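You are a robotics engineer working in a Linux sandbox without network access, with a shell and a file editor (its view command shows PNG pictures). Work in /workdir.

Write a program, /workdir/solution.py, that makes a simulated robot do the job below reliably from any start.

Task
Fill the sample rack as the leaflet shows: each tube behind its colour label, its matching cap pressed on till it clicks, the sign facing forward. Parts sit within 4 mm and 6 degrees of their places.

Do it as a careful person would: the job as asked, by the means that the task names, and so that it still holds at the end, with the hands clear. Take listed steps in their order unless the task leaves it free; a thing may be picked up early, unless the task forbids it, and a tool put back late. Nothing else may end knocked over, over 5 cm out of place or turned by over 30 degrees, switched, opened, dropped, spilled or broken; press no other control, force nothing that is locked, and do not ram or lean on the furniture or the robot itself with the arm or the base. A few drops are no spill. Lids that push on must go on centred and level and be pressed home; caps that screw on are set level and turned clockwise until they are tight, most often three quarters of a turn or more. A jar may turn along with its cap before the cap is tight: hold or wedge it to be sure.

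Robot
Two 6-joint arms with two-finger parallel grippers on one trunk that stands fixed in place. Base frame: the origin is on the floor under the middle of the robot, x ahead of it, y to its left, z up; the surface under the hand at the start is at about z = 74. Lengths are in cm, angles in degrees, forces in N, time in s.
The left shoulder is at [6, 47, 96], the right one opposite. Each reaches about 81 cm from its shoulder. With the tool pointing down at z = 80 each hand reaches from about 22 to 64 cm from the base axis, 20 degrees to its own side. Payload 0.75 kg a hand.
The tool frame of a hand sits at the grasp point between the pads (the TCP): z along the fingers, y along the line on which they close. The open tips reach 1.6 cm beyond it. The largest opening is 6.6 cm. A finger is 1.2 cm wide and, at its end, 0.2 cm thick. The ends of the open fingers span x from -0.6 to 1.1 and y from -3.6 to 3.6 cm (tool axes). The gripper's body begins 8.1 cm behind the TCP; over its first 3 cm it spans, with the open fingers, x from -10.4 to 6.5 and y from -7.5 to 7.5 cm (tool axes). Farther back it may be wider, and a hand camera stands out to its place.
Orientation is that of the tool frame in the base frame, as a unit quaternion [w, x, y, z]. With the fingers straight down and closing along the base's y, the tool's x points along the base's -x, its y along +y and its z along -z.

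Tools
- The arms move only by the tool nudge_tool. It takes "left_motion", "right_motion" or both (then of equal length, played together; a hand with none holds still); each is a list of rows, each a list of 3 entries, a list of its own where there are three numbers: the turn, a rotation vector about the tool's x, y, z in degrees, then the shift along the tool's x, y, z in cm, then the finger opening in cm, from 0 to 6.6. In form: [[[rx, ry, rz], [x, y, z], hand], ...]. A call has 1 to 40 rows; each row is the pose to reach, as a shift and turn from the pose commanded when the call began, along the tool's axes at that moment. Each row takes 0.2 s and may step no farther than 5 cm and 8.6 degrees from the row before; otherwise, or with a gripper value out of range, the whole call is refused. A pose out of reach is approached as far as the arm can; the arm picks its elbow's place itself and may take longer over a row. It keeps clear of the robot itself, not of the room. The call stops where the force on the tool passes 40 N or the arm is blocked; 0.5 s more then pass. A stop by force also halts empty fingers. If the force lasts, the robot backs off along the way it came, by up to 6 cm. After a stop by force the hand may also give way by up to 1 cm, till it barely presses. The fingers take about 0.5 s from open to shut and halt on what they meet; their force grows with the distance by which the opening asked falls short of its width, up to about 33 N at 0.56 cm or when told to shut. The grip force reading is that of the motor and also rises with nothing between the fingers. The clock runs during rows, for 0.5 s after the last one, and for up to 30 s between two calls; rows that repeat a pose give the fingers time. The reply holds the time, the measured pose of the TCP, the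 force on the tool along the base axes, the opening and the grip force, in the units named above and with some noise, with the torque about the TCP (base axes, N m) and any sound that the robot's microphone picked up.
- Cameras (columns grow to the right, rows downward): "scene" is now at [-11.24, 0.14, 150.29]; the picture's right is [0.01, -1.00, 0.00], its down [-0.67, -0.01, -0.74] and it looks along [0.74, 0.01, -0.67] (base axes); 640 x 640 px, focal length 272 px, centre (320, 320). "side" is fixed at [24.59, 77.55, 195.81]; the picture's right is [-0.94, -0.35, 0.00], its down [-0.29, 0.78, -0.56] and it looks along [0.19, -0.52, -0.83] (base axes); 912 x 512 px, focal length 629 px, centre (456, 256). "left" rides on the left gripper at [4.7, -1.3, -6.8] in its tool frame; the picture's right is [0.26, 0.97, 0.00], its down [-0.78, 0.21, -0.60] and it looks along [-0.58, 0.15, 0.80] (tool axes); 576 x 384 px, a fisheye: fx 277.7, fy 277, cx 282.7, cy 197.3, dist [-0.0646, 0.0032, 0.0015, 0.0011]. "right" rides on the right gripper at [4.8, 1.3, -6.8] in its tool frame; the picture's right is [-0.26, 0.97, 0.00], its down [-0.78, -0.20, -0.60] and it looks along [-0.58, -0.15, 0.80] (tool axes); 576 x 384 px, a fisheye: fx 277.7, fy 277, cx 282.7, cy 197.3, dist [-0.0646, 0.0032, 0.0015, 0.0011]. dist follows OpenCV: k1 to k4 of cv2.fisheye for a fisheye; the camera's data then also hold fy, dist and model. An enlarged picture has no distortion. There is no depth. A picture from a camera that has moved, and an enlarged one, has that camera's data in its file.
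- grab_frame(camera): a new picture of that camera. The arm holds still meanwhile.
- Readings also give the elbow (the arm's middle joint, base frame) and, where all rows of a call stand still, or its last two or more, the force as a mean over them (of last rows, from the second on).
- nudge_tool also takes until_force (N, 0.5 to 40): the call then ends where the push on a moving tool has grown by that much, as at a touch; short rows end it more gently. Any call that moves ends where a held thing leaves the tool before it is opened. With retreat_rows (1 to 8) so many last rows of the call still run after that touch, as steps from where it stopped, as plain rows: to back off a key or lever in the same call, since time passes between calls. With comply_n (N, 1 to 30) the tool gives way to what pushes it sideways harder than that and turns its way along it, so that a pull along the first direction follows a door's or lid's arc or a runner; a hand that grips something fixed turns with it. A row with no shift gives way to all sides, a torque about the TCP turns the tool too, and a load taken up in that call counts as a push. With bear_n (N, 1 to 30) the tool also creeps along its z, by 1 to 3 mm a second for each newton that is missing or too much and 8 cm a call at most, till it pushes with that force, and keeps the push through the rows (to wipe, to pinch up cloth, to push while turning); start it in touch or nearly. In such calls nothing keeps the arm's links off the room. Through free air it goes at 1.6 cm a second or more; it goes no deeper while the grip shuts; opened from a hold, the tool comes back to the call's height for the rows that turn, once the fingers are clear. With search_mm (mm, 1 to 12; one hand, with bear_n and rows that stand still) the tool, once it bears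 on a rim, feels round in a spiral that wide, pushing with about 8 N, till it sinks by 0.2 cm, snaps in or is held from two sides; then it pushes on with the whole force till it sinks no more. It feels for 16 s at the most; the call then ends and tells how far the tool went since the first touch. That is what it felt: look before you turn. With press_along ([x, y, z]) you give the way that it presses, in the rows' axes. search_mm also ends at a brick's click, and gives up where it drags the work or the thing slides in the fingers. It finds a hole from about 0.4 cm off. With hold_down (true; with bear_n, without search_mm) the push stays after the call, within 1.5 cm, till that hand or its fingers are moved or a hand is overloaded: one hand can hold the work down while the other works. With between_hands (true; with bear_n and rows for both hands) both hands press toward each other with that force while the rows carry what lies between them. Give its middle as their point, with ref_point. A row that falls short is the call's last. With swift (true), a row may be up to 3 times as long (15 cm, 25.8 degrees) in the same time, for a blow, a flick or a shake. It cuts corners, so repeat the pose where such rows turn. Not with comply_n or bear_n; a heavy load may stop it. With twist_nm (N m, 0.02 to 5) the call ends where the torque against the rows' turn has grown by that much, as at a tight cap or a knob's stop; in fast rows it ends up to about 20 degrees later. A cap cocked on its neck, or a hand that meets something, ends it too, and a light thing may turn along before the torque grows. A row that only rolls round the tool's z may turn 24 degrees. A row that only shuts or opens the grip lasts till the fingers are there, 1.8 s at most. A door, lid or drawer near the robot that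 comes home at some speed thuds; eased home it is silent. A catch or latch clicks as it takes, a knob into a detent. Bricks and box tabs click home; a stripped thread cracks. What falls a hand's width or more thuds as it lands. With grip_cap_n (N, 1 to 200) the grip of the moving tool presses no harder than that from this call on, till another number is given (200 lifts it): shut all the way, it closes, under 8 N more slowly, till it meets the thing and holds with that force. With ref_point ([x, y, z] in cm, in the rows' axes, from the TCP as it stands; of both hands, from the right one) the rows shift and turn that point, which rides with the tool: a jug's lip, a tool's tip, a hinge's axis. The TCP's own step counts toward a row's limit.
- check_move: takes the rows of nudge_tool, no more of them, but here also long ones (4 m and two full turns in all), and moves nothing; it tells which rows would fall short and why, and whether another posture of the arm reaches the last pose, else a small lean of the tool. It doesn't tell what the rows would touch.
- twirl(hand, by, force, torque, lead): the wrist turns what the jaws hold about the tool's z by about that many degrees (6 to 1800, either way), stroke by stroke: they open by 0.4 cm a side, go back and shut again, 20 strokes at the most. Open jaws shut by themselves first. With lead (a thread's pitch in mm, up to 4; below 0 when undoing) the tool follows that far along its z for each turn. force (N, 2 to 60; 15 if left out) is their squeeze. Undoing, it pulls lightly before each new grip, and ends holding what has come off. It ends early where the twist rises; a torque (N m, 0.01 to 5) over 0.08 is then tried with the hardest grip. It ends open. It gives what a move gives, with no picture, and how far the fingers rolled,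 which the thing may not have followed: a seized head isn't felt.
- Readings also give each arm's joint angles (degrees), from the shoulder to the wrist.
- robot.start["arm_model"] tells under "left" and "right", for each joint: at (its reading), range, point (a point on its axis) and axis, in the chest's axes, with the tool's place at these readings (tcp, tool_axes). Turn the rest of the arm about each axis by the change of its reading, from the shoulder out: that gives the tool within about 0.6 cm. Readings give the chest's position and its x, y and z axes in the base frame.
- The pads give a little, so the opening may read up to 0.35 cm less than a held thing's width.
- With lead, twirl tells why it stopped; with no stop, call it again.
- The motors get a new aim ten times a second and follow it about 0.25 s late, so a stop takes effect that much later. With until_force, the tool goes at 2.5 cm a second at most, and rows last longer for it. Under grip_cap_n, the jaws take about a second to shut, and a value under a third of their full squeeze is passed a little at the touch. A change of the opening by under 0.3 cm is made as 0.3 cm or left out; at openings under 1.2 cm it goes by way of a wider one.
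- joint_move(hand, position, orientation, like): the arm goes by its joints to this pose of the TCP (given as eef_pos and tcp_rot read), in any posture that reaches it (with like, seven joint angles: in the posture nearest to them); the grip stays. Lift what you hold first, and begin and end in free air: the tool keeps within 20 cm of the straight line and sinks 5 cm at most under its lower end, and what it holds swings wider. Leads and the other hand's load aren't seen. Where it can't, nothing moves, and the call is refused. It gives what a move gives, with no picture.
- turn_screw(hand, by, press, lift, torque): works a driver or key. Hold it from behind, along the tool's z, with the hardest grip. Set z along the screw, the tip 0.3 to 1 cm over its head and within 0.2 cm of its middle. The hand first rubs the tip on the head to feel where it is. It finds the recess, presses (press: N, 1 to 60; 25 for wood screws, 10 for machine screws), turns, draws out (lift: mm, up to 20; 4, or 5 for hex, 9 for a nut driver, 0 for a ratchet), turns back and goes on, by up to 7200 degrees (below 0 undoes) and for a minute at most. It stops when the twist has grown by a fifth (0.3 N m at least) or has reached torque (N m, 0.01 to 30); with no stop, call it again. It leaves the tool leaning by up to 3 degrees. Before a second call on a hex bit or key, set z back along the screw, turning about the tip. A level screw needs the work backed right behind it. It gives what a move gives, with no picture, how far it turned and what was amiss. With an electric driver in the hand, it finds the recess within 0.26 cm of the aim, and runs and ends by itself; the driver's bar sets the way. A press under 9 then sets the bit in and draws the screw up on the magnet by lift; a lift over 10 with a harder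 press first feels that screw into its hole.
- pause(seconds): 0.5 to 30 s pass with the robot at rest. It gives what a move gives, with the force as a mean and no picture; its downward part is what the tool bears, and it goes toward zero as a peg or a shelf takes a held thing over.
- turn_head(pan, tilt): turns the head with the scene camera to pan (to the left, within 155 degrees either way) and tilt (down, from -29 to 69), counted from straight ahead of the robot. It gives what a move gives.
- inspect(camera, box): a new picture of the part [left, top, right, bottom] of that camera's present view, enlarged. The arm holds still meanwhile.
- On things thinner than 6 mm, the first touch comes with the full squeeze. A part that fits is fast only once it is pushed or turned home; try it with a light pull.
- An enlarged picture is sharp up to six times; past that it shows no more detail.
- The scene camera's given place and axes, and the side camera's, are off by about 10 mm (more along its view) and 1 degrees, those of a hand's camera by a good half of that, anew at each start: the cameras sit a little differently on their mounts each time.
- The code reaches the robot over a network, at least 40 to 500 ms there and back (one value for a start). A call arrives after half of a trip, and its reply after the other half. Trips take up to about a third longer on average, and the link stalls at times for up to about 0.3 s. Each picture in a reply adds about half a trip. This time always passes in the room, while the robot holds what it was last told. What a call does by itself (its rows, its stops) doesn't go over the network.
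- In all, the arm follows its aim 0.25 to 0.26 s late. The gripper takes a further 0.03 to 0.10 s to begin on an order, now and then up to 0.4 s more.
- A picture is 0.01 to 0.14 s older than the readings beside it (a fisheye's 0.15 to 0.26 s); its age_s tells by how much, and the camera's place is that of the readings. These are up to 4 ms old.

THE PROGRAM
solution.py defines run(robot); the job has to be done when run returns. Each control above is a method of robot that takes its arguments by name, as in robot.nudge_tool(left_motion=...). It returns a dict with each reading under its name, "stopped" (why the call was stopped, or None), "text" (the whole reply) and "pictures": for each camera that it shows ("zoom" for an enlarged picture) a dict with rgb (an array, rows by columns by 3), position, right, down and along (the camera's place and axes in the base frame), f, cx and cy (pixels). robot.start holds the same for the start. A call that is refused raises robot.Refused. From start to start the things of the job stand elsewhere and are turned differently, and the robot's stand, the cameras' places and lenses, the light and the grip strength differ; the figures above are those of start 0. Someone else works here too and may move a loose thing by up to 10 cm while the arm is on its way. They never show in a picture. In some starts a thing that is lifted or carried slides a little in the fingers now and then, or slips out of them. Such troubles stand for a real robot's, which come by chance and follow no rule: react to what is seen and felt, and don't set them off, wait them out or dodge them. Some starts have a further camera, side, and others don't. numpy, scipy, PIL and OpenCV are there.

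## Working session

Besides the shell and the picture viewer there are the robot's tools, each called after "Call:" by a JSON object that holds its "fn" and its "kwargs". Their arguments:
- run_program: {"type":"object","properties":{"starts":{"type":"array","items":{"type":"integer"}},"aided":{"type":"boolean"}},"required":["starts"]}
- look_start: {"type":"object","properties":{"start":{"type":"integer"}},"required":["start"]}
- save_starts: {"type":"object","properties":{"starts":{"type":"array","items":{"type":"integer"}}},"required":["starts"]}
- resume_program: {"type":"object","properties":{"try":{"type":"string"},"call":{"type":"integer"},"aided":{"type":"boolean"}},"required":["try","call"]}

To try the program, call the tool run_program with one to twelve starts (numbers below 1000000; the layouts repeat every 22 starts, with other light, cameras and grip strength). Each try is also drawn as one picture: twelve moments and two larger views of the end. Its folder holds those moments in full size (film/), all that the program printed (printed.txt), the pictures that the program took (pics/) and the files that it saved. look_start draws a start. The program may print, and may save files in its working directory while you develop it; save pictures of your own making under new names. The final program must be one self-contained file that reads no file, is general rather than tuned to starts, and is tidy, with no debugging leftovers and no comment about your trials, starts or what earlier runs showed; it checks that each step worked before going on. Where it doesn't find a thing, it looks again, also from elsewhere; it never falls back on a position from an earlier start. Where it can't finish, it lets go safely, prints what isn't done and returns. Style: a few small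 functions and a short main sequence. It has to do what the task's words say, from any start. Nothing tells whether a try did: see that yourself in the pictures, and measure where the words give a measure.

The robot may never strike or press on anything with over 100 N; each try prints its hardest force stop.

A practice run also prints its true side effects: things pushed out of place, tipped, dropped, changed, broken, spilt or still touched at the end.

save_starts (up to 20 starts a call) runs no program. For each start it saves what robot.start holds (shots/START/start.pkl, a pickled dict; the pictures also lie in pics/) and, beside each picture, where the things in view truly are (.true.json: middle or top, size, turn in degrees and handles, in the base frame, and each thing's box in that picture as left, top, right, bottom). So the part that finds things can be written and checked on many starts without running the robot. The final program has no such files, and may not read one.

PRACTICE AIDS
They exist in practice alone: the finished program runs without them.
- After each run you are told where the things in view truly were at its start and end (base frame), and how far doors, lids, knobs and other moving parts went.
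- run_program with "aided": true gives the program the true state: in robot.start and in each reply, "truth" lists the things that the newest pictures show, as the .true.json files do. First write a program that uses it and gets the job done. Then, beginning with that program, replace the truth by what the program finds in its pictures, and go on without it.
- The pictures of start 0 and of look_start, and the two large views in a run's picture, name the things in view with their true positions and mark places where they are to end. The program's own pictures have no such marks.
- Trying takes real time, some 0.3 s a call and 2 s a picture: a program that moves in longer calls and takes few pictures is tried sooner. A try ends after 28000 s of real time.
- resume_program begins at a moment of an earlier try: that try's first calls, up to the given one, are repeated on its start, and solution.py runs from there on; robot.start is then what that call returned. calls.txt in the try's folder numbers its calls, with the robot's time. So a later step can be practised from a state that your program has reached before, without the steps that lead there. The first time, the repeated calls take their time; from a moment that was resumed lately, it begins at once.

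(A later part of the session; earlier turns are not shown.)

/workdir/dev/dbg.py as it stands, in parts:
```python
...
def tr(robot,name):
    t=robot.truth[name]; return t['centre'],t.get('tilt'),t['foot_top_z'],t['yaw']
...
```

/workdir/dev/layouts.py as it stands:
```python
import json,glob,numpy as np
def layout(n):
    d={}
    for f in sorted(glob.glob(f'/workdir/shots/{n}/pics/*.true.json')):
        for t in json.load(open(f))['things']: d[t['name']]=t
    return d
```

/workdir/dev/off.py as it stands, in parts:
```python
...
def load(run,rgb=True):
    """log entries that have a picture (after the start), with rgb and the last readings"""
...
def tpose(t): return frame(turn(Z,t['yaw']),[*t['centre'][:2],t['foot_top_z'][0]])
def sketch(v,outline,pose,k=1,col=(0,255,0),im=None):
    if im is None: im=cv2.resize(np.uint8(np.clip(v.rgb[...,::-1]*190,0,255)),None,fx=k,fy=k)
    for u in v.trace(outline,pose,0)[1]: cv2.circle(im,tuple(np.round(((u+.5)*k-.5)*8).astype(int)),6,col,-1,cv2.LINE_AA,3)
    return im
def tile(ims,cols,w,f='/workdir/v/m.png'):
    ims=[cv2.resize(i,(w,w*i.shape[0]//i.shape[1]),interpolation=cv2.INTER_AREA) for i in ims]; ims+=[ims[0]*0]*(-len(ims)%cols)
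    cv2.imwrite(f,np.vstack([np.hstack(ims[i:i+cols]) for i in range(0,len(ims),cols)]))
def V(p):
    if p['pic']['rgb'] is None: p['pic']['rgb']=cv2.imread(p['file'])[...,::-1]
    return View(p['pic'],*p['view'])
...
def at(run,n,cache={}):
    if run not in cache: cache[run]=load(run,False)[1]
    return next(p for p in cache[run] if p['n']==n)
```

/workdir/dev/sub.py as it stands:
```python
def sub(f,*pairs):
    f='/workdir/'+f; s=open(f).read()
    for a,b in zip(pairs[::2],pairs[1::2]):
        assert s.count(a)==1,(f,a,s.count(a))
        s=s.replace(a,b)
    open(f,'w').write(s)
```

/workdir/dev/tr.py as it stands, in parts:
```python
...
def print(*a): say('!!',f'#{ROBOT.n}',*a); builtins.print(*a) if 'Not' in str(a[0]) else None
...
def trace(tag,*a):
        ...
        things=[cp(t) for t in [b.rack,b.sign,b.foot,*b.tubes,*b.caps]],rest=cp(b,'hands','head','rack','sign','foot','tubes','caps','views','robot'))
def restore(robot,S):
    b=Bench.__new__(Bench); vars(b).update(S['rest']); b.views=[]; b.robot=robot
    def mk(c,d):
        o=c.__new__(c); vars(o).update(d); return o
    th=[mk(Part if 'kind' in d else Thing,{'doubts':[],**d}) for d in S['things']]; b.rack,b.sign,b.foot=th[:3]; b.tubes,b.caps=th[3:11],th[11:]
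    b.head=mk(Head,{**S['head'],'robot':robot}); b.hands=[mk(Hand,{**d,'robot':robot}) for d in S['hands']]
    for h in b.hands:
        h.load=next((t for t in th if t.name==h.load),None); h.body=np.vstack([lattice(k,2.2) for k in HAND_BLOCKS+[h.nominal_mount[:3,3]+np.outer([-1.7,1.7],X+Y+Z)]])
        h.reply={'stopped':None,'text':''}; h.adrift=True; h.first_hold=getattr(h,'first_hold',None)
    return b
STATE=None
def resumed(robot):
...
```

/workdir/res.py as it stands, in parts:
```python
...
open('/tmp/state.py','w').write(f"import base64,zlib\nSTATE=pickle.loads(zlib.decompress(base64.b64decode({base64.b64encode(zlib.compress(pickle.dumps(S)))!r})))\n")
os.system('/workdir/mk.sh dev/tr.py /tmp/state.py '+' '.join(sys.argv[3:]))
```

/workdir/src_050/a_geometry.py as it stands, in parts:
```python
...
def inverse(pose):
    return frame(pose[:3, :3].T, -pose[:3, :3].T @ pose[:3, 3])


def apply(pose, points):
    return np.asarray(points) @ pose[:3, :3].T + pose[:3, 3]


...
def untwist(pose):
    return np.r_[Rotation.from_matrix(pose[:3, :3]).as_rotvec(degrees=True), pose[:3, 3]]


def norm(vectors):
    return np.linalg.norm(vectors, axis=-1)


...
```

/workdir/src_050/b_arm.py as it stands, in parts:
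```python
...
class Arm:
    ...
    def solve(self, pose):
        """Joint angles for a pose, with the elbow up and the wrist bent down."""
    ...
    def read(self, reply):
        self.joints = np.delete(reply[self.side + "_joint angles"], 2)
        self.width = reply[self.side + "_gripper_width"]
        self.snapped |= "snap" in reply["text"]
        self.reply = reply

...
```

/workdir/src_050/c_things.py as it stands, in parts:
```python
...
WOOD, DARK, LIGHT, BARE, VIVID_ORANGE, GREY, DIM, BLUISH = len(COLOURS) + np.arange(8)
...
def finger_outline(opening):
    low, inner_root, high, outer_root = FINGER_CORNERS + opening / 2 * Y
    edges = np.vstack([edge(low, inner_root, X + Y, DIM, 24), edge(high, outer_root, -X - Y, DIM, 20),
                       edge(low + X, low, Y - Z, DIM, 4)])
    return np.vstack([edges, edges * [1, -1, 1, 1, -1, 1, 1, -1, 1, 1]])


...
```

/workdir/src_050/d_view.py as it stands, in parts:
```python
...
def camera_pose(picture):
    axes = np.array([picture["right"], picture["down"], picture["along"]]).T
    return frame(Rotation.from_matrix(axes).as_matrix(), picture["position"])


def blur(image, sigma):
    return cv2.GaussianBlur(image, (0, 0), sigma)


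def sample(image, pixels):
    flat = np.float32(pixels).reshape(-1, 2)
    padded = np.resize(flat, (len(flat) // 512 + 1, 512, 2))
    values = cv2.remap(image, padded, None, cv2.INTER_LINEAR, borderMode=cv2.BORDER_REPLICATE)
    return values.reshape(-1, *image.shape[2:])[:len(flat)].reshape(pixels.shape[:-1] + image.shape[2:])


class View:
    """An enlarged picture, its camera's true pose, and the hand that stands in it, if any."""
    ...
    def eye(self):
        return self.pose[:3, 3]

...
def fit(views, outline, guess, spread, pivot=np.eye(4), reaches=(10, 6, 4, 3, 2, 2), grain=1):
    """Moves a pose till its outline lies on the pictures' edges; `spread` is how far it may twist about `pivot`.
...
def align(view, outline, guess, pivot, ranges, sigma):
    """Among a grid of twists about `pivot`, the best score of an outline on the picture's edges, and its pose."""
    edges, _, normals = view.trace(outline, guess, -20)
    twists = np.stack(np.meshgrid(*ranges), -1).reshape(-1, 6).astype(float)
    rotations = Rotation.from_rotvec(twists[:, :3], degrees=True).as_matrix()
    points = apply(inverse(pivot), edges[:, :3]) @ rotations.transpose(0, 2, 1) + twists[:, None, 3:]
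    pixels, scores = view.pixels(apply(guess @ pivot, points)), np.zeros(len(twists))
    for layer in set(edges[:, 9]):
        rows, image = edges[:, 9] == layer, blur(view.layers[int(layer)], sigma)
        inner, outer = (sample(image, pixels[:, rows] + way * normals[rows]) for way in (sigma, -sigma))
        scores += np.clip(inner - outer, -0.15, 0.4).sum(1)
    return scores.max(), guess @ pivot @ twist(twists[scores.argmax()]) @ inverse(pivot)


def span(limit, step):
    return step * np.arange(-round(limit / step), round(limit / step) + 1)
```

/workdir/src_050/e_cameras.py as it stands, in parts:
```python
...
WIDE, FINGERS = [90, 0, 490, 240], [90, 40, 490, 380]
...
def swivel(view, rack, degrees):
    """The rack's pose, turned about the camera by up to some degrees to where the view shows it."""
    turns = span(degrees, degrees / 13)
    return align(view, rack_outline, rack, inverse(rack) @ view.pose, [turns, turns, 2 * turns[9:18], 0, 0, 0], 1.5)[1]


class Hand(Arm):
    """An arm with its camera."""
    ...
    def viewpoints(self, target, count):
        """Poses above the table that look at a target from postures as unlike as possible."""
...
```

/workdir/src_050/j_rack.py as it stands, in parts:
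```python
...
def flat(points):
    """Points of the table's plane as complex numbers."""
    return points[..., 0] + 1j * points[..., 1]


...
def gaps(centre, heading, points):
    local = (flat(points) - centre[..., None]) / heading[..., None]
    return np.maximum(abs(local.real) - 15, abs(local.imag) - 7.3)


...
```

View /workdir/runs/050_start87/film.png

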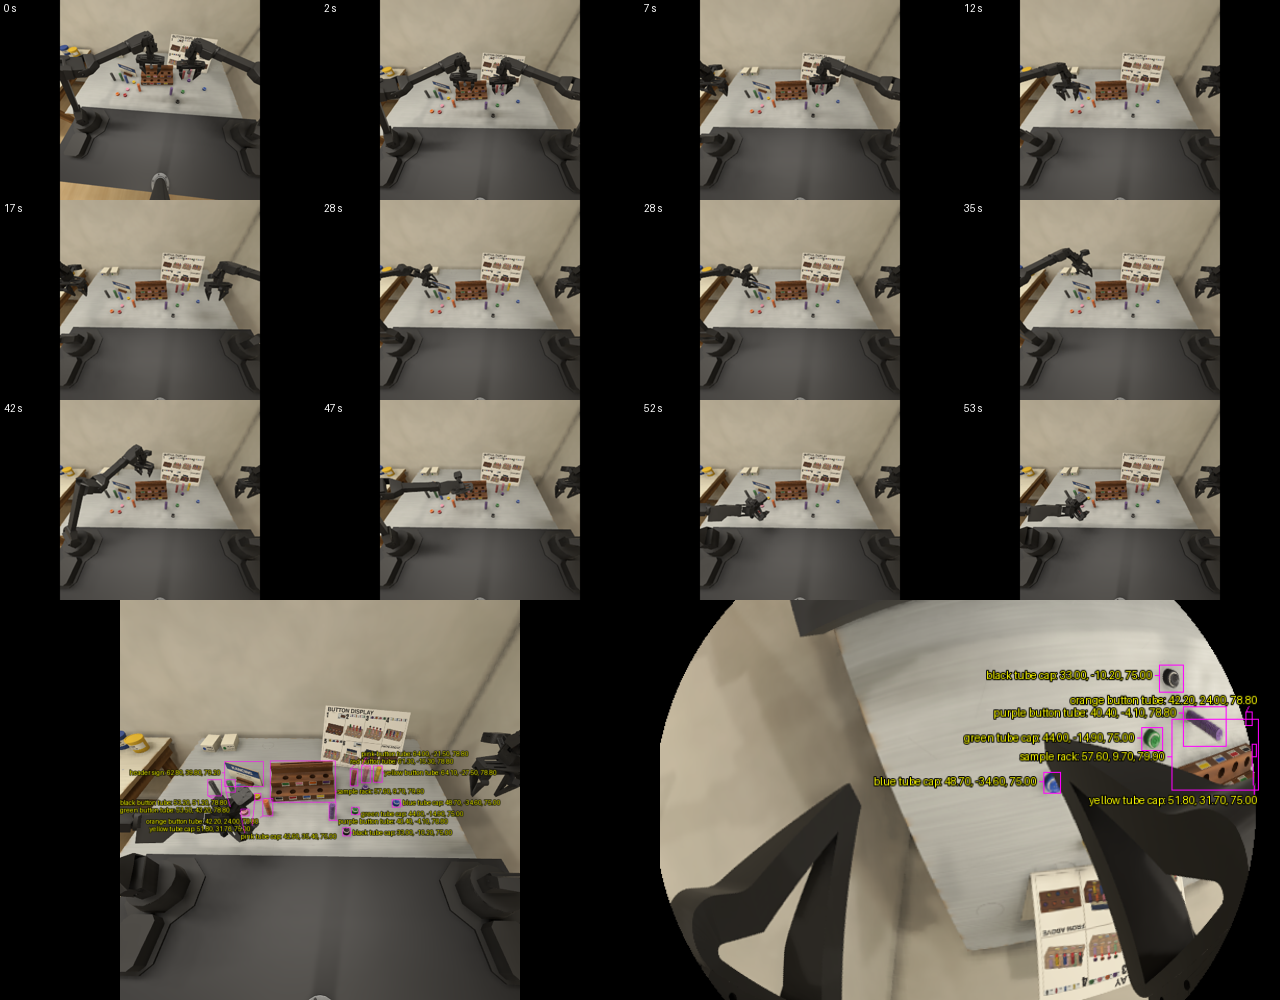

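```bash
cd /workdir && cat > s1.py <<'E'
exec(open('dev/off.py').read())
log=pickle.load(open('runs/050_start87/log.pkl','rb'))
st=log[0]; print(st['left_joint angles'],st['left_eef_pos'],st['chest position'] if 'chest position' in st else '',st.get('chest axes'))
rb=types.SimpleNamespace(start=st); h=Hand(rb,'left')
for f in sorted(glob.glob('runs/050_start87/pics/0*_zoom.json')):
    p=json.load(open(f)); T=camera_pose(p)@inverse(h.nominal_mount); print(f[-13:],T[:3,3],T[:3,2],h.solve(T))
for p in h.viewpoints(np.array([57.6,9.7,79]),8): print(p[:3,3],p[:3,2],h.solve(p))
E
python s1.py
```

```text
[52.8, 21.7, 0.0, 62.4, 0.1, 96.7, 52.7] [33.91, 10.21, 104.74] [-0.02, -0.0, 96.02] [[1.0, -0.0002, 0.0], [0.0002, 1.0, 0.0], [0.0, 0.0, 1.0]]
010_zoom.json [30.01 32.63 99.84] [-0.34  0.   -0.94] [ 25.07  -1.93 106.5    8.21  93.48  24.33]
012_zoom.json [ 30.13 -33.09 100.26] [-0.34  0.   -0.94] [ 68.92  63.76  11.22  19.77 111.33  45.36]
016_zoom.json [ -6.26   0.06 143.3 ] [ 0.98  0.   -0.2 ] [ 124.12   36.68   11.22 -105.35  122.84 -147.94]
019_zoom.json [50.06 36.18 94.94] [ 0.23 -0.62 -0.75] [ -2.34  13.75 103.72  47.91  58.32 -97.41]
021_zoom.json [34.29 36.29 94.56] [ 0.46 -0.49 -0.74] [  2.88 -22.13 145.72  52.66  35.74 -82.57]
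025_zoom.json [ 49.71  24.53 104.04] [ 0.22 -0.35 -0.91] [ 21.5   12.6   80.71  15.35  67.5  -14.59]
027_zoom.json [41.95 23.96 94.81] [ 0.5  -0.44 -0.75] [ 28.7   -2.57 126.01  29.16  17.64 -11.9 ]
030_zoom.json [ 49.94  12.05 103.85] [ 0.18 -0.07 -0.98] [39.65 39.09 35.59 -3.26 94.7  18.47]
033_zoom.json [41.88 11.82 94.71] [ 0.59 -0.13 -0.8 ] [ 53.49  14.93 100.24 -36.62  41.61  89.48]
037_zoom.json [26.04 23.81 94.83] [ 0.6  -0.28 -0.75] [ 65.45 -22.39 145.22 -50.73  33.79  53.1 ]
[ 42.  36. 104.] [ 0.32 -0.54 -0.78] [  0.49 -10.37 113.86  38.09  60.21 -48.49]
[34. 36. 95.] [ 0.45 -0.5  -0.74] [  3.16 -22.93 145.4   51.74  37.01 -81.91]
[ 50.  24. 104.] [ 0.17 -0.32 -0.93] [ 22.33  15.93  75.14  13.8   73.   -66.88]
[42. 24. 95.] [ 0.48 -0.44 -0.76] [ 28.25  -2.51 125.04  28.61  19.69 -13.05]
[ 34.  24. 104.] [ 0.5  -0.3  -0.81] [ 43.26 -20.   121.59 -10.2   43.64  17.24]
[42. 12. 95.] [ 0.53 -0.08 -0.84] [ 52.82  16.37  95.71 -30.65  47.7   36.3 ]
[26. 24. 95.] [ 0.61 -0.28 -0.74] [ 65.89 -22.81 145.3  -51.12  34.75  78.91]
[26.  0. 95.] [ 0.64  0.2  -0.74] [ 81.92  35.56  68.13 -41.51  85.74  80.78]
```

```bash
cd /workdir && cat > s2.py <<'E'
exec(open('dev/off.py').read())
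import resource
log=pickle.load(open('runs/050_start87/log.pkl','rb'))
st=log[0]; K=tpose([t for t in st['truth'] if t['name']=='sample rack'][0]); print(K)
rb=types.SimpleNamespace(start=st); h=Hand(rb,'left'); ims=[]
for f in sorted(glob.glob('runs/050_start87/pics/0*_zoom.json'))[3:]:
    p=json.load(open(f)); p['rgb']=cv2.imread(f[:-4]+'png')[...,::-1]
    T=camera_pose(p)@inverse(h.nominal_mount); t=time.time()
    v=View(p,camera_pose(p),np.float32([170,170,160]),T,6.6)
    g=swivel(v,K,9); pose,s,inf=fit([v],rack_outline,g,[5,5,5,3,3,3],reaches=(12,8,5,3,2,2))
    print(f[-13:],s,time.time()-t,resource.getrusage(0).ru_maxrss/1e3,np.linalg.eigvalsh(inf))
    ims.append(sketch(v,rack_outline,pose))
tile(ims,4,400)
E
timeout 200 python s2.py; free -g; nproc; cat /sys/fs/cgroup/memory.max /sys/fs/cgroup/memory.events /sys/fs/cgroup/memory.peak 2>/dev/null
```

```text
[[ 0.09  1.    0.   57.6 ]
 [-1.    0.09  0.    9.7 ]
 [ 0.    0.    1.   74.  ]
 [ 0.    0.    0.    1.  ]]
019_zoom.json 0.8787185354691075 0.6404726505279541 435.9 [  17.76   58.22  111.65  388.89 4341.78 6869.  ]
021_zoom.json 0.8324873096446701 0.5217313766479492 602.476 [  12.74   26.03   84.7   179.64 2498.07 4830.42]
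025_zoom.json 0.931958762886598 0.43431639671325684 602.476 [    6.22    35.78   204.65   634.89  5498.2  10351.67]
027_zoom.json 0.9809358752166378 0.5207257270812988 602.476 [   21.21    65.87   299.61   926.48  8555.31 15141.43]
030_zoom.json 0.9553398058252427 0.5889360904693604 602.476 [    9.57    34.27   322.98  1425.96  9243.62 13886.4 ]
033_zoom.json 0.9846678023850085 0.532634973526001 603.048 [   32.78    61.33   396.26  2233.14 14129.56 17945.47]
037_zoom.json 0.8705281090289608 0.525984525680542 631.888 [  15.4    24.33   94.22  186.67 2603.14 4940.79]
               total        used        free      shared  buff/cache   available
Mem:               3           0           3           0           0           3
Swap:              0           0           0
2
```

```bash
cd /workdir && grep -n -B14 -m1 '^!!.*no room' runs/050_start86/out.txt | cut -c1-220; echo; grep -n -B14 -m1 '^!!.*no room' runs/050_start88/out.txt | cut -c1-220; echo; grep -n -B22 -A12 -m1 '^!!.*#753' runs/050_start89/out.txt | cut -c1-200; echo; cat runs/050_start95/out.txt | head -20
```

```text
58-#183 survey 3 rack [42.02 -3.48] -48.0 true [41.60 -3.20] -48
59-#185 rack [41.79 -3.34 74.04] yaw -47.9 lean 0.3 sup 0.97
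60-#185 locate green cap [42.15 -22.92] moved [-0.25 -0.12] sup 1.00 vs true [0.25 -0.02]
61-#187 rack [41.75 -3.38 74.06] yaw -47.9 lean 0.1 sup 1.00
62-#187 locate green cap [42.10 -22.97] moved [-0.05 -0.04] sup 1.00 vs true [0.20 -0.07]
63-#192 hold r green cap tilt 4 w 3.0 fit [-0.47 0.08 0.23] sup 1.00 gain 0.0 true-mine [-0.14 0.15 -0.08] tilt 0 vs 0
64-#195 hold r green cap tilt 4 w 3.0 fit [-0.34 0.08 0.20] sup 0.93 gain 0.0 true-mine [-0.22 -0.28 -0.00] tilt 0 vs 0
65-#206 survey 3 rack [41.93 -3.45] -47.9 true [41.60 -3.20] -48
66-#208 rack [41.84 -3.39 74.12] yaw -47.9 lean 0.3 sup 0.92
67-#208 locate black cap [35.24 -16.29] moved [0.54 0.21] sup 1.00 vs true [0.34 -0.09]
68-#210 shown orange cap [-0.24]
69-#210 rack [41.83 -3.49 74.05] yaw -47.9 lean 0.2 sup 0.97
70-#210 locate black cap [35.19 -16.45] moved [-0.06 -0.16] sup 0.89 vs true [0.29 -0.25]
71-#215 hold r black cap tilt 14 w 3.04 fit [-0.22 0.03 0.45] sup 0.67 gain 3.0 true-mine [0.39 0.33 -0.13] tilt 0 vs 1
72:!! #217 there is no room to set the black cap down

44-#164 locate green cap [43.82 -10.07] moved [-0.14 -0.07] sup 1.00 vs true [-0.58 0.23]
45-#167 hold r green cap tilt 14 w 3.01 fit [-0.19 0.01 -0.28] sup 1.00 gain 0.0 true-mine [0.27 -0.58 0.06] tilt 0 vs 0
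46-#173 hold r green cap tilt 14 w 3.01 fit [-0.09 0.02 -0.32] sup 1.00 gain 0.8 true-mine [-0.25 -0.57 0.15] tilt 1 vs 0
47-#183 survey 3 rack [48.56 11.68] -96.4 true [49.30 11.50] -97
48-#185 locate purple cap [44.35 -20.29] moved [-0.15 -0.29] sup 1.00 
49-#187 locate purple cap [44.31 -20.25] moved [-0.04 0.03] sup 1.00 
50-#190 hold r purple cap tilt 14 w 3.07 fit [-0.32 -0.04 -0.08] sup 0.97 gain 0.0 
51-#194 hold r purple cap tilt 14 w 3.07 fit [0.37 -0.03 -0.16] sup 0.93 gain -0.0 
52-#204 survey 3 rack [48.56 11.68] -96.4 true [49.30 11.50] -97
53-#206 rack [48.50 11.97 74.01] yaw -96.1 lean 0.3 sup 0.96
54-#206 locate black cap [33.10 -10.55] moved [0.50 0.35] sup 1.00 vs true [-0.60 0.25]
55-#208 rack [48.45 11.88 74.03] yaw -96.3 lean 0.2 sup 1.00
56-#208 locate black cap [33.07 -10.59] moved [-0.03 -0.03] sup 1.00 vs true [-0.63 0.21]
57-#216 hold r black cap tilt 14 w 3.01 fit [-0.06 0.00 0.38] sup 0.52 gain 3.4 true-mine [0.67 -0.62 -0.23] tilt 1 vs 0
58:!! #218 there is no room to set the black cap down

254-#706 hover [-0.11 0.47 3.49] lean 9 true [-0.14 0.58 3.51] tilt 10 [-3.2, 7.1, 1.2]  
255-#707 in [-0.01 -0.08 0.63] lean 0 true [-0.04 0.09 0.65] tilt 1 [7.6, -19.1, -3.7]  
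256-#708 press [0.20 -0.13 -0.02] lean 0 true [0.09 -0.03 -0.05] tilt 1 [1.4, -5.3, 13.4]  
257-#716 seated blue tube [-0.04 -0.03 -0.05] sup 0.81 ([33.0, -1.9, 79.8], 0)
258-#716 == add_part yellow tube play [0.46 0.25 -0.30 0.18] [0.36 0.11 -0.25 0.26]
259-#719 survey 3 rack [37.73 -0.65] -89.9 true [37.50 -0.20] -89
260-#721 locate yellow tube [63.54 -25.71] moved [0.84 -0.11] sup 0.88 vs true [0.14 -0.81]
261-#723 locate yellow tube [63.36 -25.79] moved [-0.18 -0.08] sup 0.87 vs true [-0.04 -0.89]
262-#726 hold r yellow tube tilt 22 w 2.55 fit [0.24 -0.01 -0.10] sup 0.83 gain 0.0 true-mine [0.37 0.87 -0.14] tilt 0 vs 0
263-#732 hold r yellow tube tilt 22 w 2.55 fit [0.49 0.04 -0.10] sup 0.95 gain 0.0 true-mine [0.17 0.53 -0.19] tilt 1 vs 0
264-#732 rack [37.70 -0.74 73.97] yaw -89.9 lean 0.2 sup 0.80
265-#734 hold r yellow tube tilt 22 w 2.55 fit [0.14 -0.01 -0.13] sup 0.96 gain 0.0 true-mine [0.16 0.53 -0.16] tilt 1 vs 0
266-#734 rack [37.74 -0.77 73.97] yaw -90.0 lean 0.1 sup 0.83
267-#738 hover [0.03 0.47 3.60] lean 12 true [-0.08 0.55 3.45] tilt 12 [3.0, 3.5, 4.2]  
268-#739 in [0.06 -0.03 1.29] lean 0 true [-0.01 0.02 1.15] tilt 0 [-5.8, -7.5, 3.0]  
269-#740 press [0.22 0.09 0.13] lean 1 true [0.07 0.11 -0.05] tilt 0 [0.6, 0.6, 12.0]  
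270-#746 seated yellow tube [0.04 0.05 0.01] sup 1.00 ([33.1, -8.3, 79.8], 0)
271-#746 == add_part black cap play [0.46 0.25 -0.30 0.18] [0.24 0.11 -0.37 0.32]
272-#749 survey 3 rack [37.73 -0.65] -89.9 true [37.50 -0.20] -89
273-#751 rack [38.86 -0.53 73.96] yaw -94.6 lean 0.1 sup 0.57
274-#751 locate black cap [36.05 -24.24] moved [-0.05 -0.04] sup 0.91 vs true [0.15 -0.34]
275-#753 rack [37.87 -0.62 74.06] yaw -89.8 lean 0.0 sup 0.34
276:!! #753 the rack is not where it was
277-#759 == add_part black cap play [0.46 0.25 -0.30 0.18] [0.24 0.11 -0.37 0.32]
278-#763 survey 3 rack [37.73 -0.65] -89.9 true [37.50 -0.20] -89
279-#765 rack [38.66 -0.42 73.94] yaw -94.3 lean 0.2 sup 0.55
280-#765 locate black cap [35.97 -24.13] moved [-0.13 0.07] sup 0.97 vs true [0.07 -0.23]
281-#767 rack [37.77 -0.63 74.03] yaw -89.8 lean 0.0 sup 0.34
282-!! #767 the rack is not where it was
283-#772 == add_part black cap play [0.46 0.25 -0.30 0.18] [0.30 -0.03 -0.23 0.25]
284-#776 survey 3 rack [37.73 -0.65] -89.9 true [37.50 -0.20] -89
285-#778 rack [38.89 -0.56 73.96] yaw -94.8 lean 0.1 sup 0.58
286-#778 locate black cap [36.00 -24.25] moved [-0.10 -0.05] sup 0.91 vs true [0.10 -0.35]
287-#780 rack [37.84 -0.64 74.09] yaw -89.8 lean 0.1 sup 0.34
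288-!! #780 the rack is not where it was

#2 == wake_up play [0.00 0.00 0.00 0.00] [0.00 0.00 0.00 0.00]
!! #12 the left camera does not show the fingers clearly
#16 == wake_up play [0.08 -0.15 0.01 0.22] [0.06 0.00 0.00 0.16]
!! #25 the left camera does not show the fingers clearly
#30 == wake_up play [0.19 -0.02 0.01 0.22] [0.06 0.00 0.00 0.16]
!! #39 the left camera does not show the fingers clearly
#44 == wake_up play [0.25 -0.16 0.01 0.22] [0.06 0.00 0.00 0.16]
!! #53 the left camera does not show the fingers clearly
#58 == wake_up play [0.21 -0.10 0.01 0.22] [0.06 0.00 0.00 0.16]
!! #67 the left camera does not show the fingers clearly
#71 == wake_up play [0.34 -0.04 -0.08 0.24] [0.06 0.00 0.00 0.16]
!! #80 the left camera does not show the fingers clearly
#85 == wake_up play [0.20 -0.01 -0.03 0.24] [0.06 0.00 0.00 0.16]
!! #94 the left camera does not show the fingers clearly
#99 == wake_up play [0.21 -0.21 -0.03 0.24] [0.06 0.00 0.00 0.16]
!! #108 the left camera does not show the fingers clearly
#108 == let_go play [0.29 -0.15 0.02 0.26] [0.06 0.00 0.00 0.16]
!! #113 Not done: green tube, pink tube, orange tube, purple tube, black tube, red tube, blue tube, yellow tube, green cap, pink cap, orange cap, purple cap, black cap, red cap, blue cap, yellow cap, sign
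```

```bash
cd /workdir && cat > s3.py <<'E'
exec(open('dev/off.py').read())
log,P=load('050_start95',False); ims=[]
for p in P[1:5]:
    v=V(p); hand=v.hand; v.hand=None; edges=finger_outline(v.opening)
    ranges = [0, 0, 0, span(1, 0.1), span(1.2, 0.1), span(2.1, 0.15)]
    guess = align(v, lambda eye: edges, hand, np.eye(4), ranges, 2)[1]
    tool, support, _ = fit([v], lambda eye: edges, guess, np.ones(6))
    print(p['n'],p['camera'],support,v.white,untwist(inverse(hand)@guess),untwist(inverse(hand)@tool))
    ims.append(sketch(v,lambda e:edges,tool)); ims.append(cv2.cvtColor(np.uint8(v.layers[DIM]*255),cv2.COLOR_GRAY2BGR))
tile(ims[:4],2,640)
E
python s3.py
```

```text
8 left 0.4583333333333333 [177.16 161.22 141.6 ] [ 0.   0.   0.  -0.   0.8 -2.1] [ 0.37 -0.14 -0.14 -0.01  0.81 -2.05]
10 left 0.46875 [177.16 161.22 141.6 ] [ 0.   0.   0.  -0.7 -0.7 -0.9] [-0.09  0.05  0.05 -0.69 -0.63 -0.97]
12 left 0.4791666666666667 [177.16 161.22 141.6 ] [ 0.    0.    0.   -0.8  -0.6  -0.75] [-0.42 -0.26  0.06 -0.83 -0.52 -0.68]
21 left 0.4791666666666667 [177.16 161.22 141.6 ] [ 0.   0.   0.  -0.   0.8 -2.1] [ 0.34 -0.09 -0.13 -0.02  0.81 -2.02]
```

View /workdir/v/m.png

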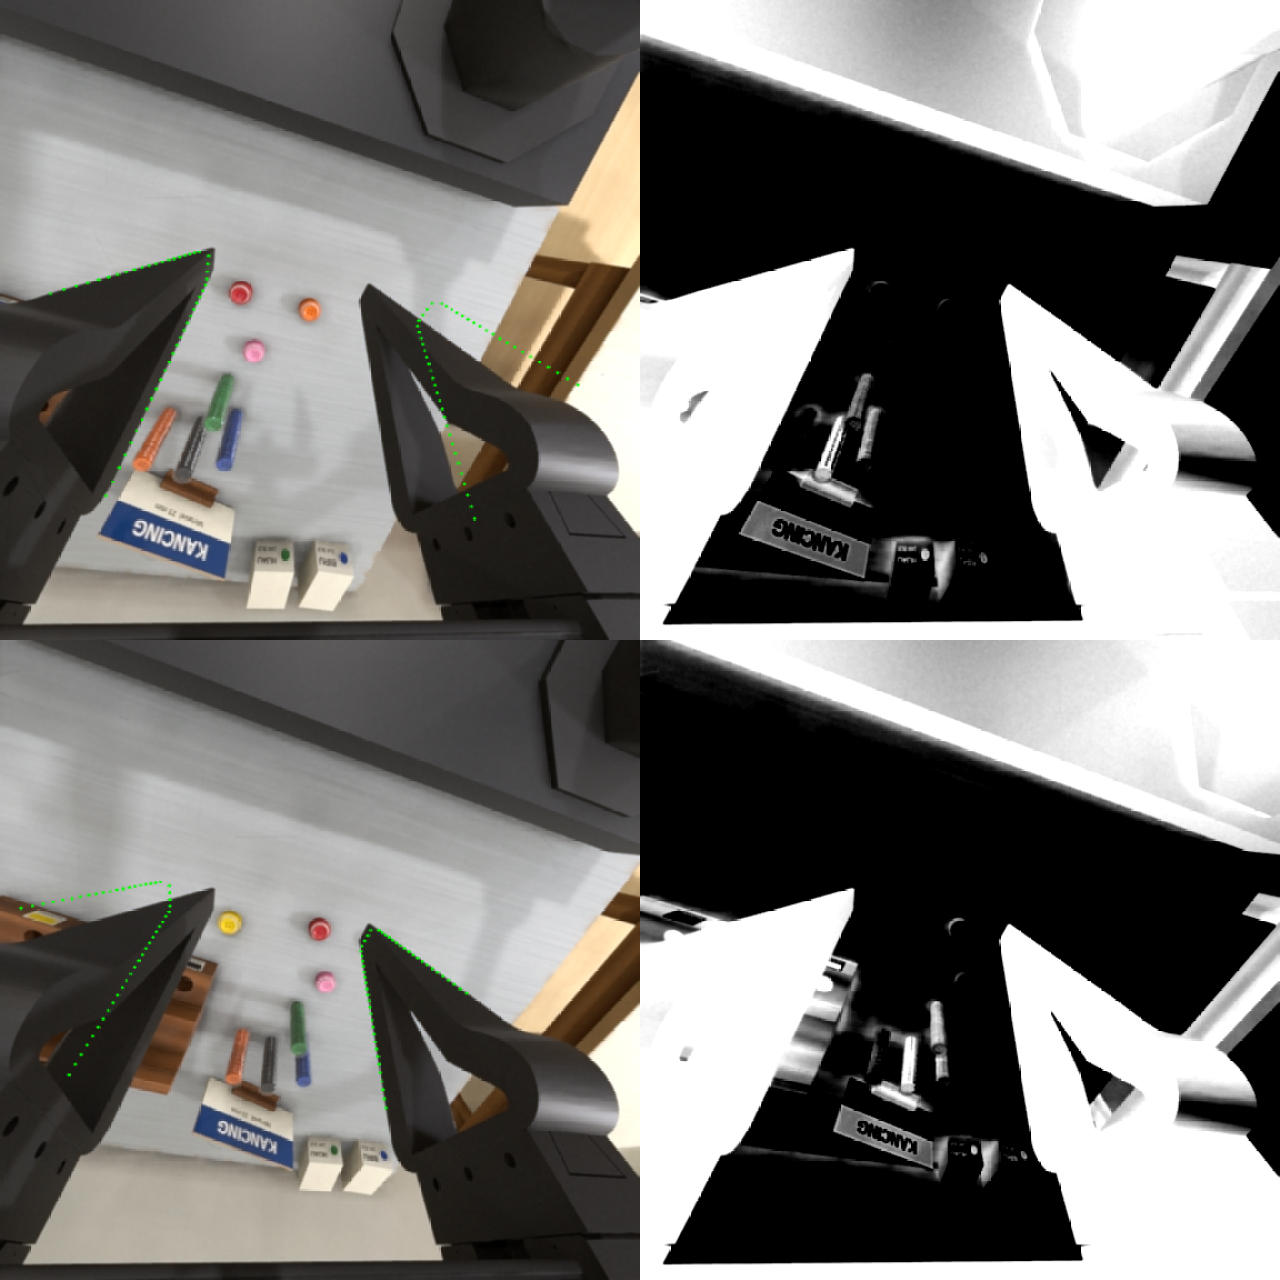

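```bash
cd /workdir && cat > s4.py <<'E'
exec(open('dev/off.py').read())
log,P=load('050_start95',False); ims=[]
for p in P[1:4]:
    v=V(p); hand=v.hand; v.hand=None; edges=finger_outline(v.opening); print(v.opening)
    ranges = [0, 0, 0, span(3, 0.2), span(1.6, 0.2), span(4.5, 0.3)]
    guess = align(v, lambda eye: edges, hand, np.eye(4), ranges, 4)[1]
    tool, support, _ = fit([v], lambda eye: edges, guess, np.ones(6))
    print(p['n'],p['camera'],support,untwist(inverse(hand)@guess),untwist(inverse(hand)@tool), untwist(inverse(v.pose)@hand@inverse(tool)@v.pose))
    ims.append(sketch(v,lambda e:edges,tool))
tile(ims[:3],3,500)
import os
for d in sorted(glob.glob('runs/0[345]*_start*/log.pkl'))[-50:]:
    try: log=pickle.load(open(d,'rb'))
    except Exception: continue
    S=[e['state'] for e in log if 'state' in e]
    if len(S)>1: print(d[5:-8],*[untwist(inverse(h['nominal_mount'])@h['mount']) for h in S[-1]['hands']])
E
python s4.py
```

```text
6.61
8 left 1.0 [ 0.   0.   0.  -2.   0.2  1.2] [ 0.32  0.11  0.5  -1.84  0.28  1.07] [-0.19  0.53 -0.24  0.11 -0.88 -1.97]
6.61
10 left 0.90625 [ 0.   0.   0.  -1.8  0.4  0.9] [ 0.18  0.08  0.38 -1.85  0.27  1.08] [-0.13  0.35 -0.21  0.15 -0.86 -1.98]
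6.61
12 left 1.0 [ 0.   0.   0.  -2.   0.2  1.2] [ 0.29  0.1   0.47 -1.85  0.28  1.1 ] [-0.17  0.49 -0.22  0.12 -0.87 -2.  ]
036_start36 [ 0.11  0.23 -1.27  0.21 -1.   -1.68] [-0.56 -0.08  0.16  0.18  0.22  0.02]
036_start37 [-0.58 -0.19 -0.67 -0.12 -0.12 -0.64] [-0.34  0.21 -0.03  0.04  0.4   0.07]
036_start42 [-0.74  0.17  0.9   0.13  0.36  0.01] [-0.29 -0.01  0.29  0.44  0.65  0.04]
036_start44 [-0.5  -0.09 -0.04 -0.36 -0.36  0.32] [-0.46 -0.57  0.36 -0.   -0.2   0.29]
036_start45 [-0.03  0.6  -0.44 -0.04 -0.43  0.34] [-0.2  -0.14 -0.51 -0.24 -0.2   0.57]
036_start46 [-0.77 -0.05 -0.04  0.01 -0.17 -0.84] [ 0.06  0.4   0.01 -0.42 -0.17 -1.08]
036_start47 [-0.54  0.15 -0.29 -0.14  0.3  -0.02] [ 0.14 -0.65 -0.19 -0.46 -0.34 -0.69]
036_start48 [-0.39  0.09  0.31 -0.74  0.38 -1.  ] [ 0.33 -0.44 -0.09 -0.39 -0.4  -0.  ]
036_start49 [-0.01  0.34  0.76  0.02 -0.43 -0.75] [-0.88 -0.25 -0.58 -0.64 -0.07  0.18]
036_start50 [-0.58  0.22  0.07 -0.5  -0.14  0.12] [-0.72 -0.37 -0.39  0.41  0.27  0.07]
037_start47 [-0.54  0.16 -0.29 -0.14  0.3  -0.02] [ 0.14 -0.64 -0.19 -0.46 -0.34 -0.69]
037_start48 [-0.4   0.09  0.31 -0.74  0.38 -1.  ] [ 0.32 -0.45 -0.09 -0.39 -0.4  -0.  ]
037_start51 [-0.11  0.15 -0.87  0.19  0.63 -0.17] [-0.31 -0.54 -0.29  0.22  0.05  1.47]
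037_start52 [ 0.23  0.86 -0.07 -0.    0.04  0.19] [-0.15  0.1   0.37  0.17  0.27 -1.22]
037_start53 [-0.57  0.18 -0.32 -0.02 -0.13  0.42] [-0.53 -0.2   0.   -0.28  0.35  0.78]
037_start54 [-0.23 -0.5   0.81  0.48 -0.19 -0.1 ] [-0.74 -0.36 -0.01  0.1   0.03 -0.05]
037_start55 [-0.46  0.19 -0.36  0.1   0.71  0.74] [ 0.22 -0.32 -0.28 -0.1   0.63 -0.77]
037_start56 [ 0.22 -0.15  0.3   0.27  0.02  0.78] [-0.23 -0.16 -0.03  0.13  0.38  0.95]
037_start57 [-0.46  0.1  -0.05 -1.22 -0.31 -0.66] [-1.04 -0.   -0.28  0.17  0.07  1.29]
037_start58 [-0.4   0.45  0.29 -0.21 -0.16 -0.64] [ 0.34 -0.35  0.05 -0.28  0.29 -0.29]
038_start51 [-0.11  0.15 -0.87  0.19  0.63 -0.17] [-0.33 -0.55 -0.3   0.22  0.05  1.47]
038_start55 [-0.46  0.18 -0.36  0.1   0.71  0.74] [ 0.23 -0.31 -0.28 -0.1   0.63 -0.77]
038_start59 [-0.4  -0.55  0.16 -0.02 -0.12 -0.26] [-0.18  0.41 -0.18  0.67  0.25  0.1 ]
038_start60 [ 0.08 -0.35 -0.23 -0.03  0.2  -0.5 ] [-0.04  0.12 -0.81  0.25  0.23  0.74]
038_start61 [-0.    0.21 -0.23 -0.52  0.11  0.02] [-0.42 -0.09 -0.51 -0.44  0.24 -1.24]
038_start62 [ 0.01  0.07 -0.81  0.03  0.59  0.23] [-0.47 -0.16  0.12 -0.18  0.27  1.17]
038_start63 [-0.15 -0.07  0.23 -0.67 -0.79 -0.9 ] [-0.45 -0.43 -0.14  0.44  0.45 -0.6 ]
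038_start64 [-0.67  0.29 -0.27  0.01  0.36 -0.61] [ 0.31  0.01 -0.37 -0.74  0.09  0.08]
038_start65 [ 0.02 -0.05 -0.14 -0.44  0.4  -1.01] [-0.15  0.11  0.06 -0.04 -0.42  0.07]
038_start66 [-0.24 -0.01 -0.29  0.23  0.51  0.28] [-0.09 -0.49  0.22  0.29  0.07 -0.09]
040_start70 [-0.82 -0.1   0.35  0.22 -0.21 -1.32] [-0.07 -0.51  0.61  0.08  0.37 -1.32]
048_start70 [-0.81 -0.12  0.35  0.23 -0.2  -1.32] [-0.07 -0.51  0.61  0.08  0.37 -1.32]
048_start77 [-0.42  0.24 -0.75  0.41  0.22 -0.18] [-0.3  -0.06 -0.36 -0.1  -0.42 -0.85]
048_start78 [-0.1  -0.02 -0.13 -0.12 -0.71 -0.19] [-0.15  0.43  0.25 -0.23 -0.13  0.19]
048_start79 [-0.18  0.2   0.05 -0.05 -0.04  0.28] [-0.52  0.17  0.13  0.29 -0.17 -0.05]
048_start80 [ 0.08  0.22  0.32  0.05  0.17 -0.51] [ 0.05  0.35 -0.84  0.61  0.2  -0.34]
048_start81 [-0.39  0.6   0.24 -0.65 -0.75 -0.6 ] [ 0.14 -0.49 -0.58 -0.62 -0.46  0.2 ]
049_start78 [-0.1  -0.02 -0.13 -0.12 -0.71 -0.19] [-0.15  0.43  0.25 -0.23 -0.13  0.19]
050_start82 [-1.16 -0.46 -0.16 -0.37  0.02 -0.28] [-0.64 -0.42 -0.46  0.09  0.54 -0.2 ]
050_start83 [-0.4   0.05  0.28  0.38  0.06  0.46] [ 0.2   0.39 -0.05  0.47  0.03 -0.58]
050_start84 [-0.55  0.4  -0.27 -0.12 -0.26  0.35] [-0.4   0.23  0.14  0.   -0.16  0.56]
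050_start85 [ 0.25 -0.19 -0.1   0.39 -0.26  0.23] [ 0.08 -0.44  0.44 -0.48 -0.51 -0.17]
050_start86 [ 0.22  0.34 -0.51 -0.4  -0.64 -0.62] [-0.22 -0.25 -0.93 -0.17 -0.35 -0.74]
050_start88 [-0.15  0.31  0.05 -0.19  0.09  0.81] [-0.43 -0.13 -0.41 -0.02 -0.01  1.  ]
050_start89 [-0.6  -0.15 -0.46  0.77  0.24  0.72] [-0.18  0.19  0.2  -0.32  0.49  0.22]
050_start90 [-0.23 -0.32 -0.07  0.34 -0.09 -0.18] [-0.38  0.21 -0.24  0.2  -0.15 -1.51]
050_start91 [-0.43 -0.34 -0.12  0.11  0.23 -0.17] [-0.02 -0.63 -0.16  0.    0.25 -0.22]
050_start95 [0. 0. 0. 0. 0. 0.] [0. 0. 0. 0. 0. 0.]
050_start97 [ 0.08  0.2  -0.38 -0.41 -0.29  0.69] [-0.56  0.8  -0.21  0.33 -0.15  0.27]
```

View /workdir/v/m.png

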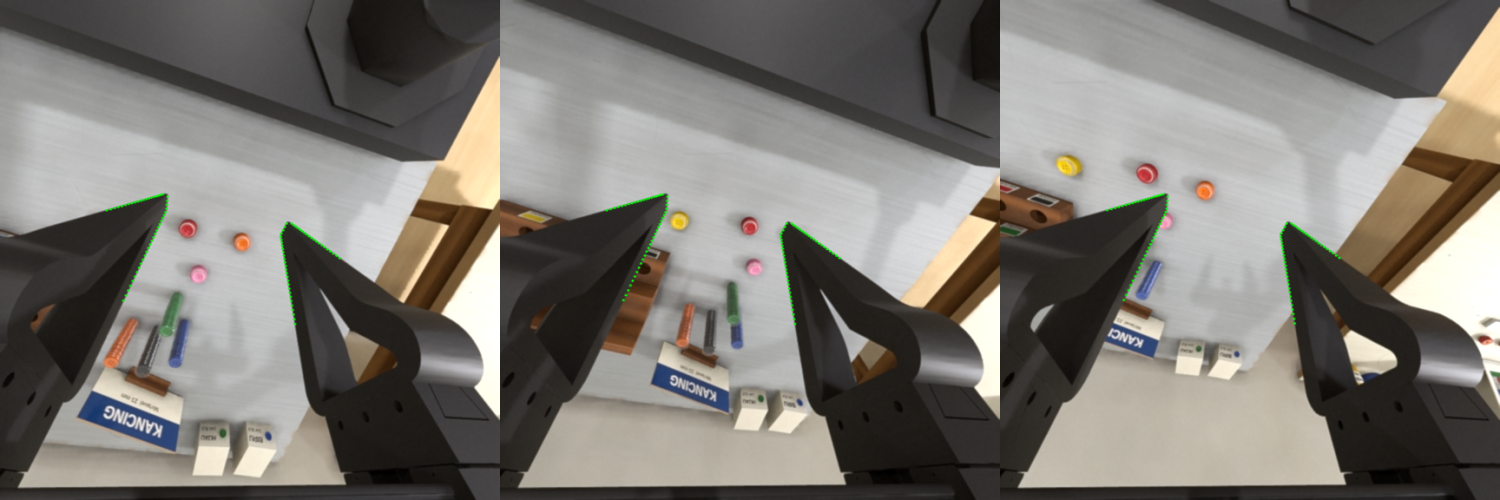

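```bash
cd /workdir && cat > s5.py <<'E'
exec(open('dev/off.py').read())
log,P=load('050_start89',False); ims=[]
S=[e['state'] for e in log if 'state' in e and e['n']==746][0]
src=open('dev/tr.py').read(); exec(src[src.index('def restore'):src.index('STATE=None')])
b=restore(None,S)
for n in (751,753):
    p=at('050_start89',n); v=V(p)
    pose=p['note'][-1] if p['note'][0]=='rack' else b.rack.pose
    ims.append(sketch(v,b.rack_edges,b.rack.pose,1.2)); print(len(v.trace(b.rack_edges,b.rack.pose,18)[0]))
tile(ims,2,760)
E
python s5.py
```

```text
94
76
```

View /workdir/v/m.png

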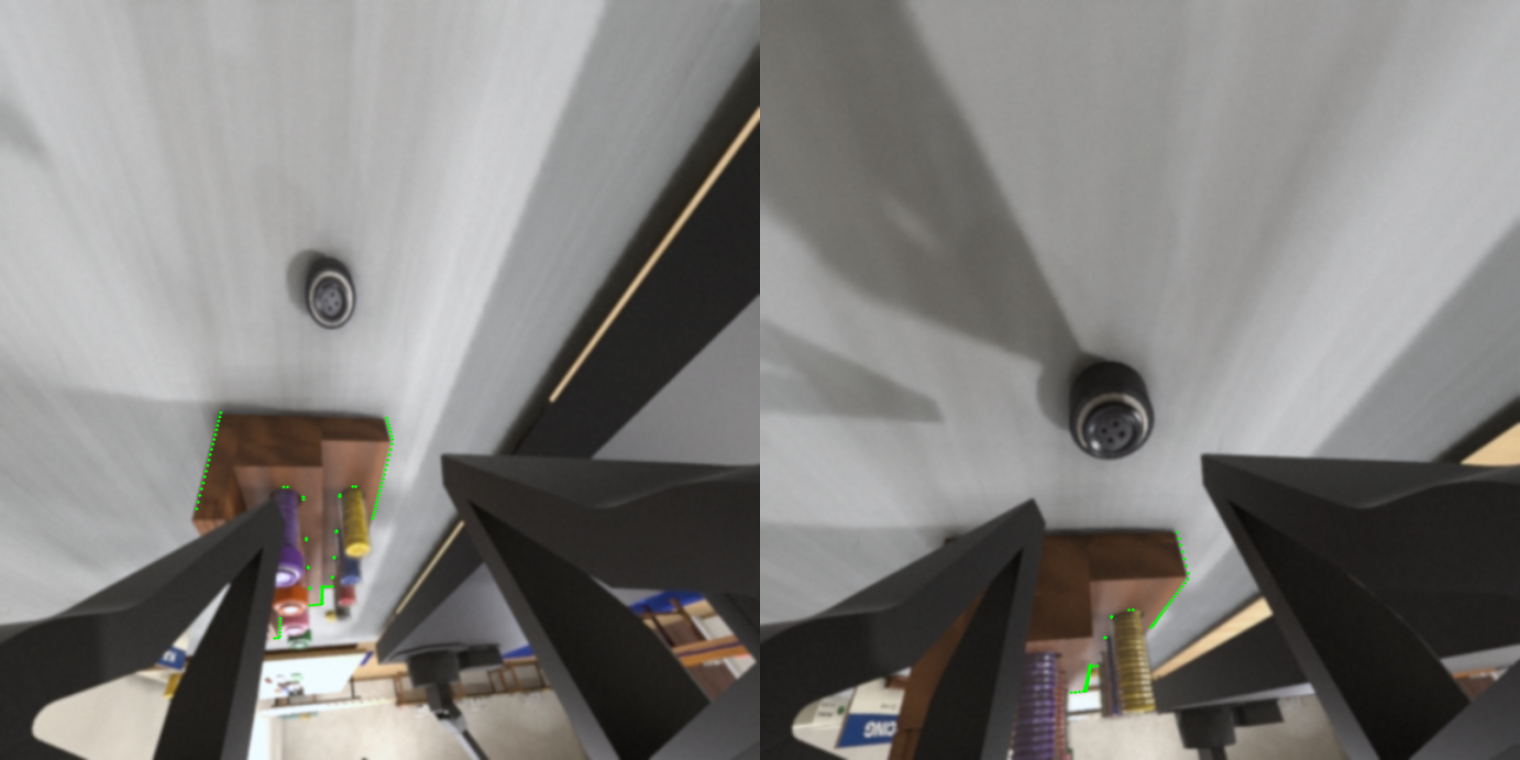

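```bash
cd /workdir && cat > e1.py <<'E'
exec(open('dev/sub.py').read())
sub('src/d_view.py','''    edges, _, normals = view.trace(outline, guess, -20)
    twists = np.stack(np.meshgrid(*ranges), -1).reshape(-1, 6).astype(float)
    rotations = Rotation.from_rotvec(twists[:, :3], degrees=True).as_matrix()
    points = apply(inverse(pivot), edges[:, :3]) @ rotations.transpose(0, 2, 1) + twists[:, None, 3:]
    pixels, scores = view.pixels(apply(guess @ pivot, points)), np.zeros(len(twists))
    for layer in set(edges[:, 9]):
        rows, image = edges[:, 9] == layer, blur(view.layers[int(layer)], sigma)
        inner, outer = (sample(image, pixels[:, rows] + way * normals[rows]) for way in (sigma, -sigma))
        scores += np.clip(inner - outer, -0.15, 0.4).sum(1)
''','''    edges, _, normals = view.trace(outline, guess, -20)
    twists = np.stack(np.meshgrid(*ranges), -1).reshape(-1, 6).astype(float)
    rotations, scores = Rotation.from_rotvec(twists[:, :3], degrees=True).as_matrix(), np.zeros(len(twists))
    for layer in set(edges[:, 9]):
        rows, image = edges[:, 9] == layer, blur(view.layers[int(layer)], sigma)
        for some in np.array_split(np.arange(len(twists)), len(twists) // 500 + 1):
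            points = apply(inverse(pivot), edges[rows, :3]) @ rotations[some].transpose(0, 2, 1)
            pixels = view.pixels(apply(guess @ pivot, points + twists[some, None, 3:]))
            inner, outer = (sample(image, pixels + way * normals[rows]) for way in (sigma, -sigma))
            scores[some] += np.clip(inner - outer, -0.15, 0.4).sum(1)
''')
sub('src/e_cameras.py','''            ranges = [0, 0, 0, span(1, 0.1), span(1.2, 0.1), span(2.1, 0.15)]
            guess = align(view, lambda eye: edges, self.pose, np.eye(4), ranges, 2)[1]
''','''            ranges = [0, 0, 0, span(2.1, 0.15), span(2.1, 0.15), span(3.6, 0.2)]
            guess = align(view, lambda eye: edges, self.pose, self.mount, ranges, 3)[1]
''')
sub('src/j_rack.py','''    local = (flat(points) - centre[..., None]) / heading[..., None]
    return np.maximum(abs(local.real) - 15, abs(local.imag) - 7.3)
''','''    local = (np.csingle(flat(points)) - np.csingle(centre[..., None])) / np.csingle(heading[..., None])
    return np.maximum(abs(local.real) - 15, abs(local.imag) - 7.3)
''')
E
python e1.py; cat > s6.py <<'E'
exec(open('dev/off.py').read())
import resource
n=0; bad=0
for d in sorted(glob.glob('runs/0[345]*_start*/log.pkl'))[-45:]:
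    run=d.split('/')[1]
    try: log,P=load(run,False)
    except Exception as e: print(run,'skip'); continue
    S=[e['state'] for e in log if 'state' in e]
    for p in [p for p in P if p['box']==FINGERS and p['n']<16][:3]:
        v=V(p); hand=v.hand; v.hand=None; edges=finger_outline(v.opening); mount=inverse(hand)@v.pose; t=time.time()
        ranges = [0, 0, 0, span(2.1, 0.15), span(2.1, 0.15), span(3.6, 0.2)]
        guess = align(v, lambda eye: edges, hand, mount, ranges, 3)[1]
        tool, support, _ = fit([v], lambda eye: edges, guess, np.ones(6))
        old=S[-1]['hands'][p['camera']=='right']['mount']; dd=untwist(inverse(old)@inverse(tool)@v.pose); n+=1
        if support<.92 or norm(dd[:3])>.15 or norm(dd[3:])>.03: print(run,p['n'],p['camera'],round(support,2),dd)
print(n,time.time()-t,resource.getrusage(0).ru_maxrss/1e3)
E
timeout 500 python s6.py
```

```text
038_start59 8 left 0.99 [-0.05  0.07  0.02 -0.01  0.01 -0.04]
038_start59 10 right 0.96 [ 0.16 -0.19 -0.04  0.03 -0.02  0.07]
049_start78 7 left 0.05 [-0.04  0.03  0.05  0.44 -2.52 -2.14]
050_start84 8 left 0.93 [ 0.07 -0.03  0.07  0.01 -0.02  0.05]
050_start89 10 right 0.98 [-0.07 -0.03  0.02  0.01 -0.03  0.03]
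050_start90 8 left 1.0 [-0.09  0.16 -0.01 -0.03 -0.02  0.01]
050_start90 10 right 1.0 [ 0.04  0.02  0.02 -0.   -0.01  0.03]
050_start95 8 left 1.0 [-0.19  0.53 -0.24  0.11 -0.88 -1.96]
050_start95 10 left 0.92 [-0.12  0.35 -0.21  0.15 -0.86 -1.98]
050_start95 12 left 1.0 [-0.17  0.49 -0.23  0.12 -0.87 -2.  ]
88 0.16900110244750977 240.344
```

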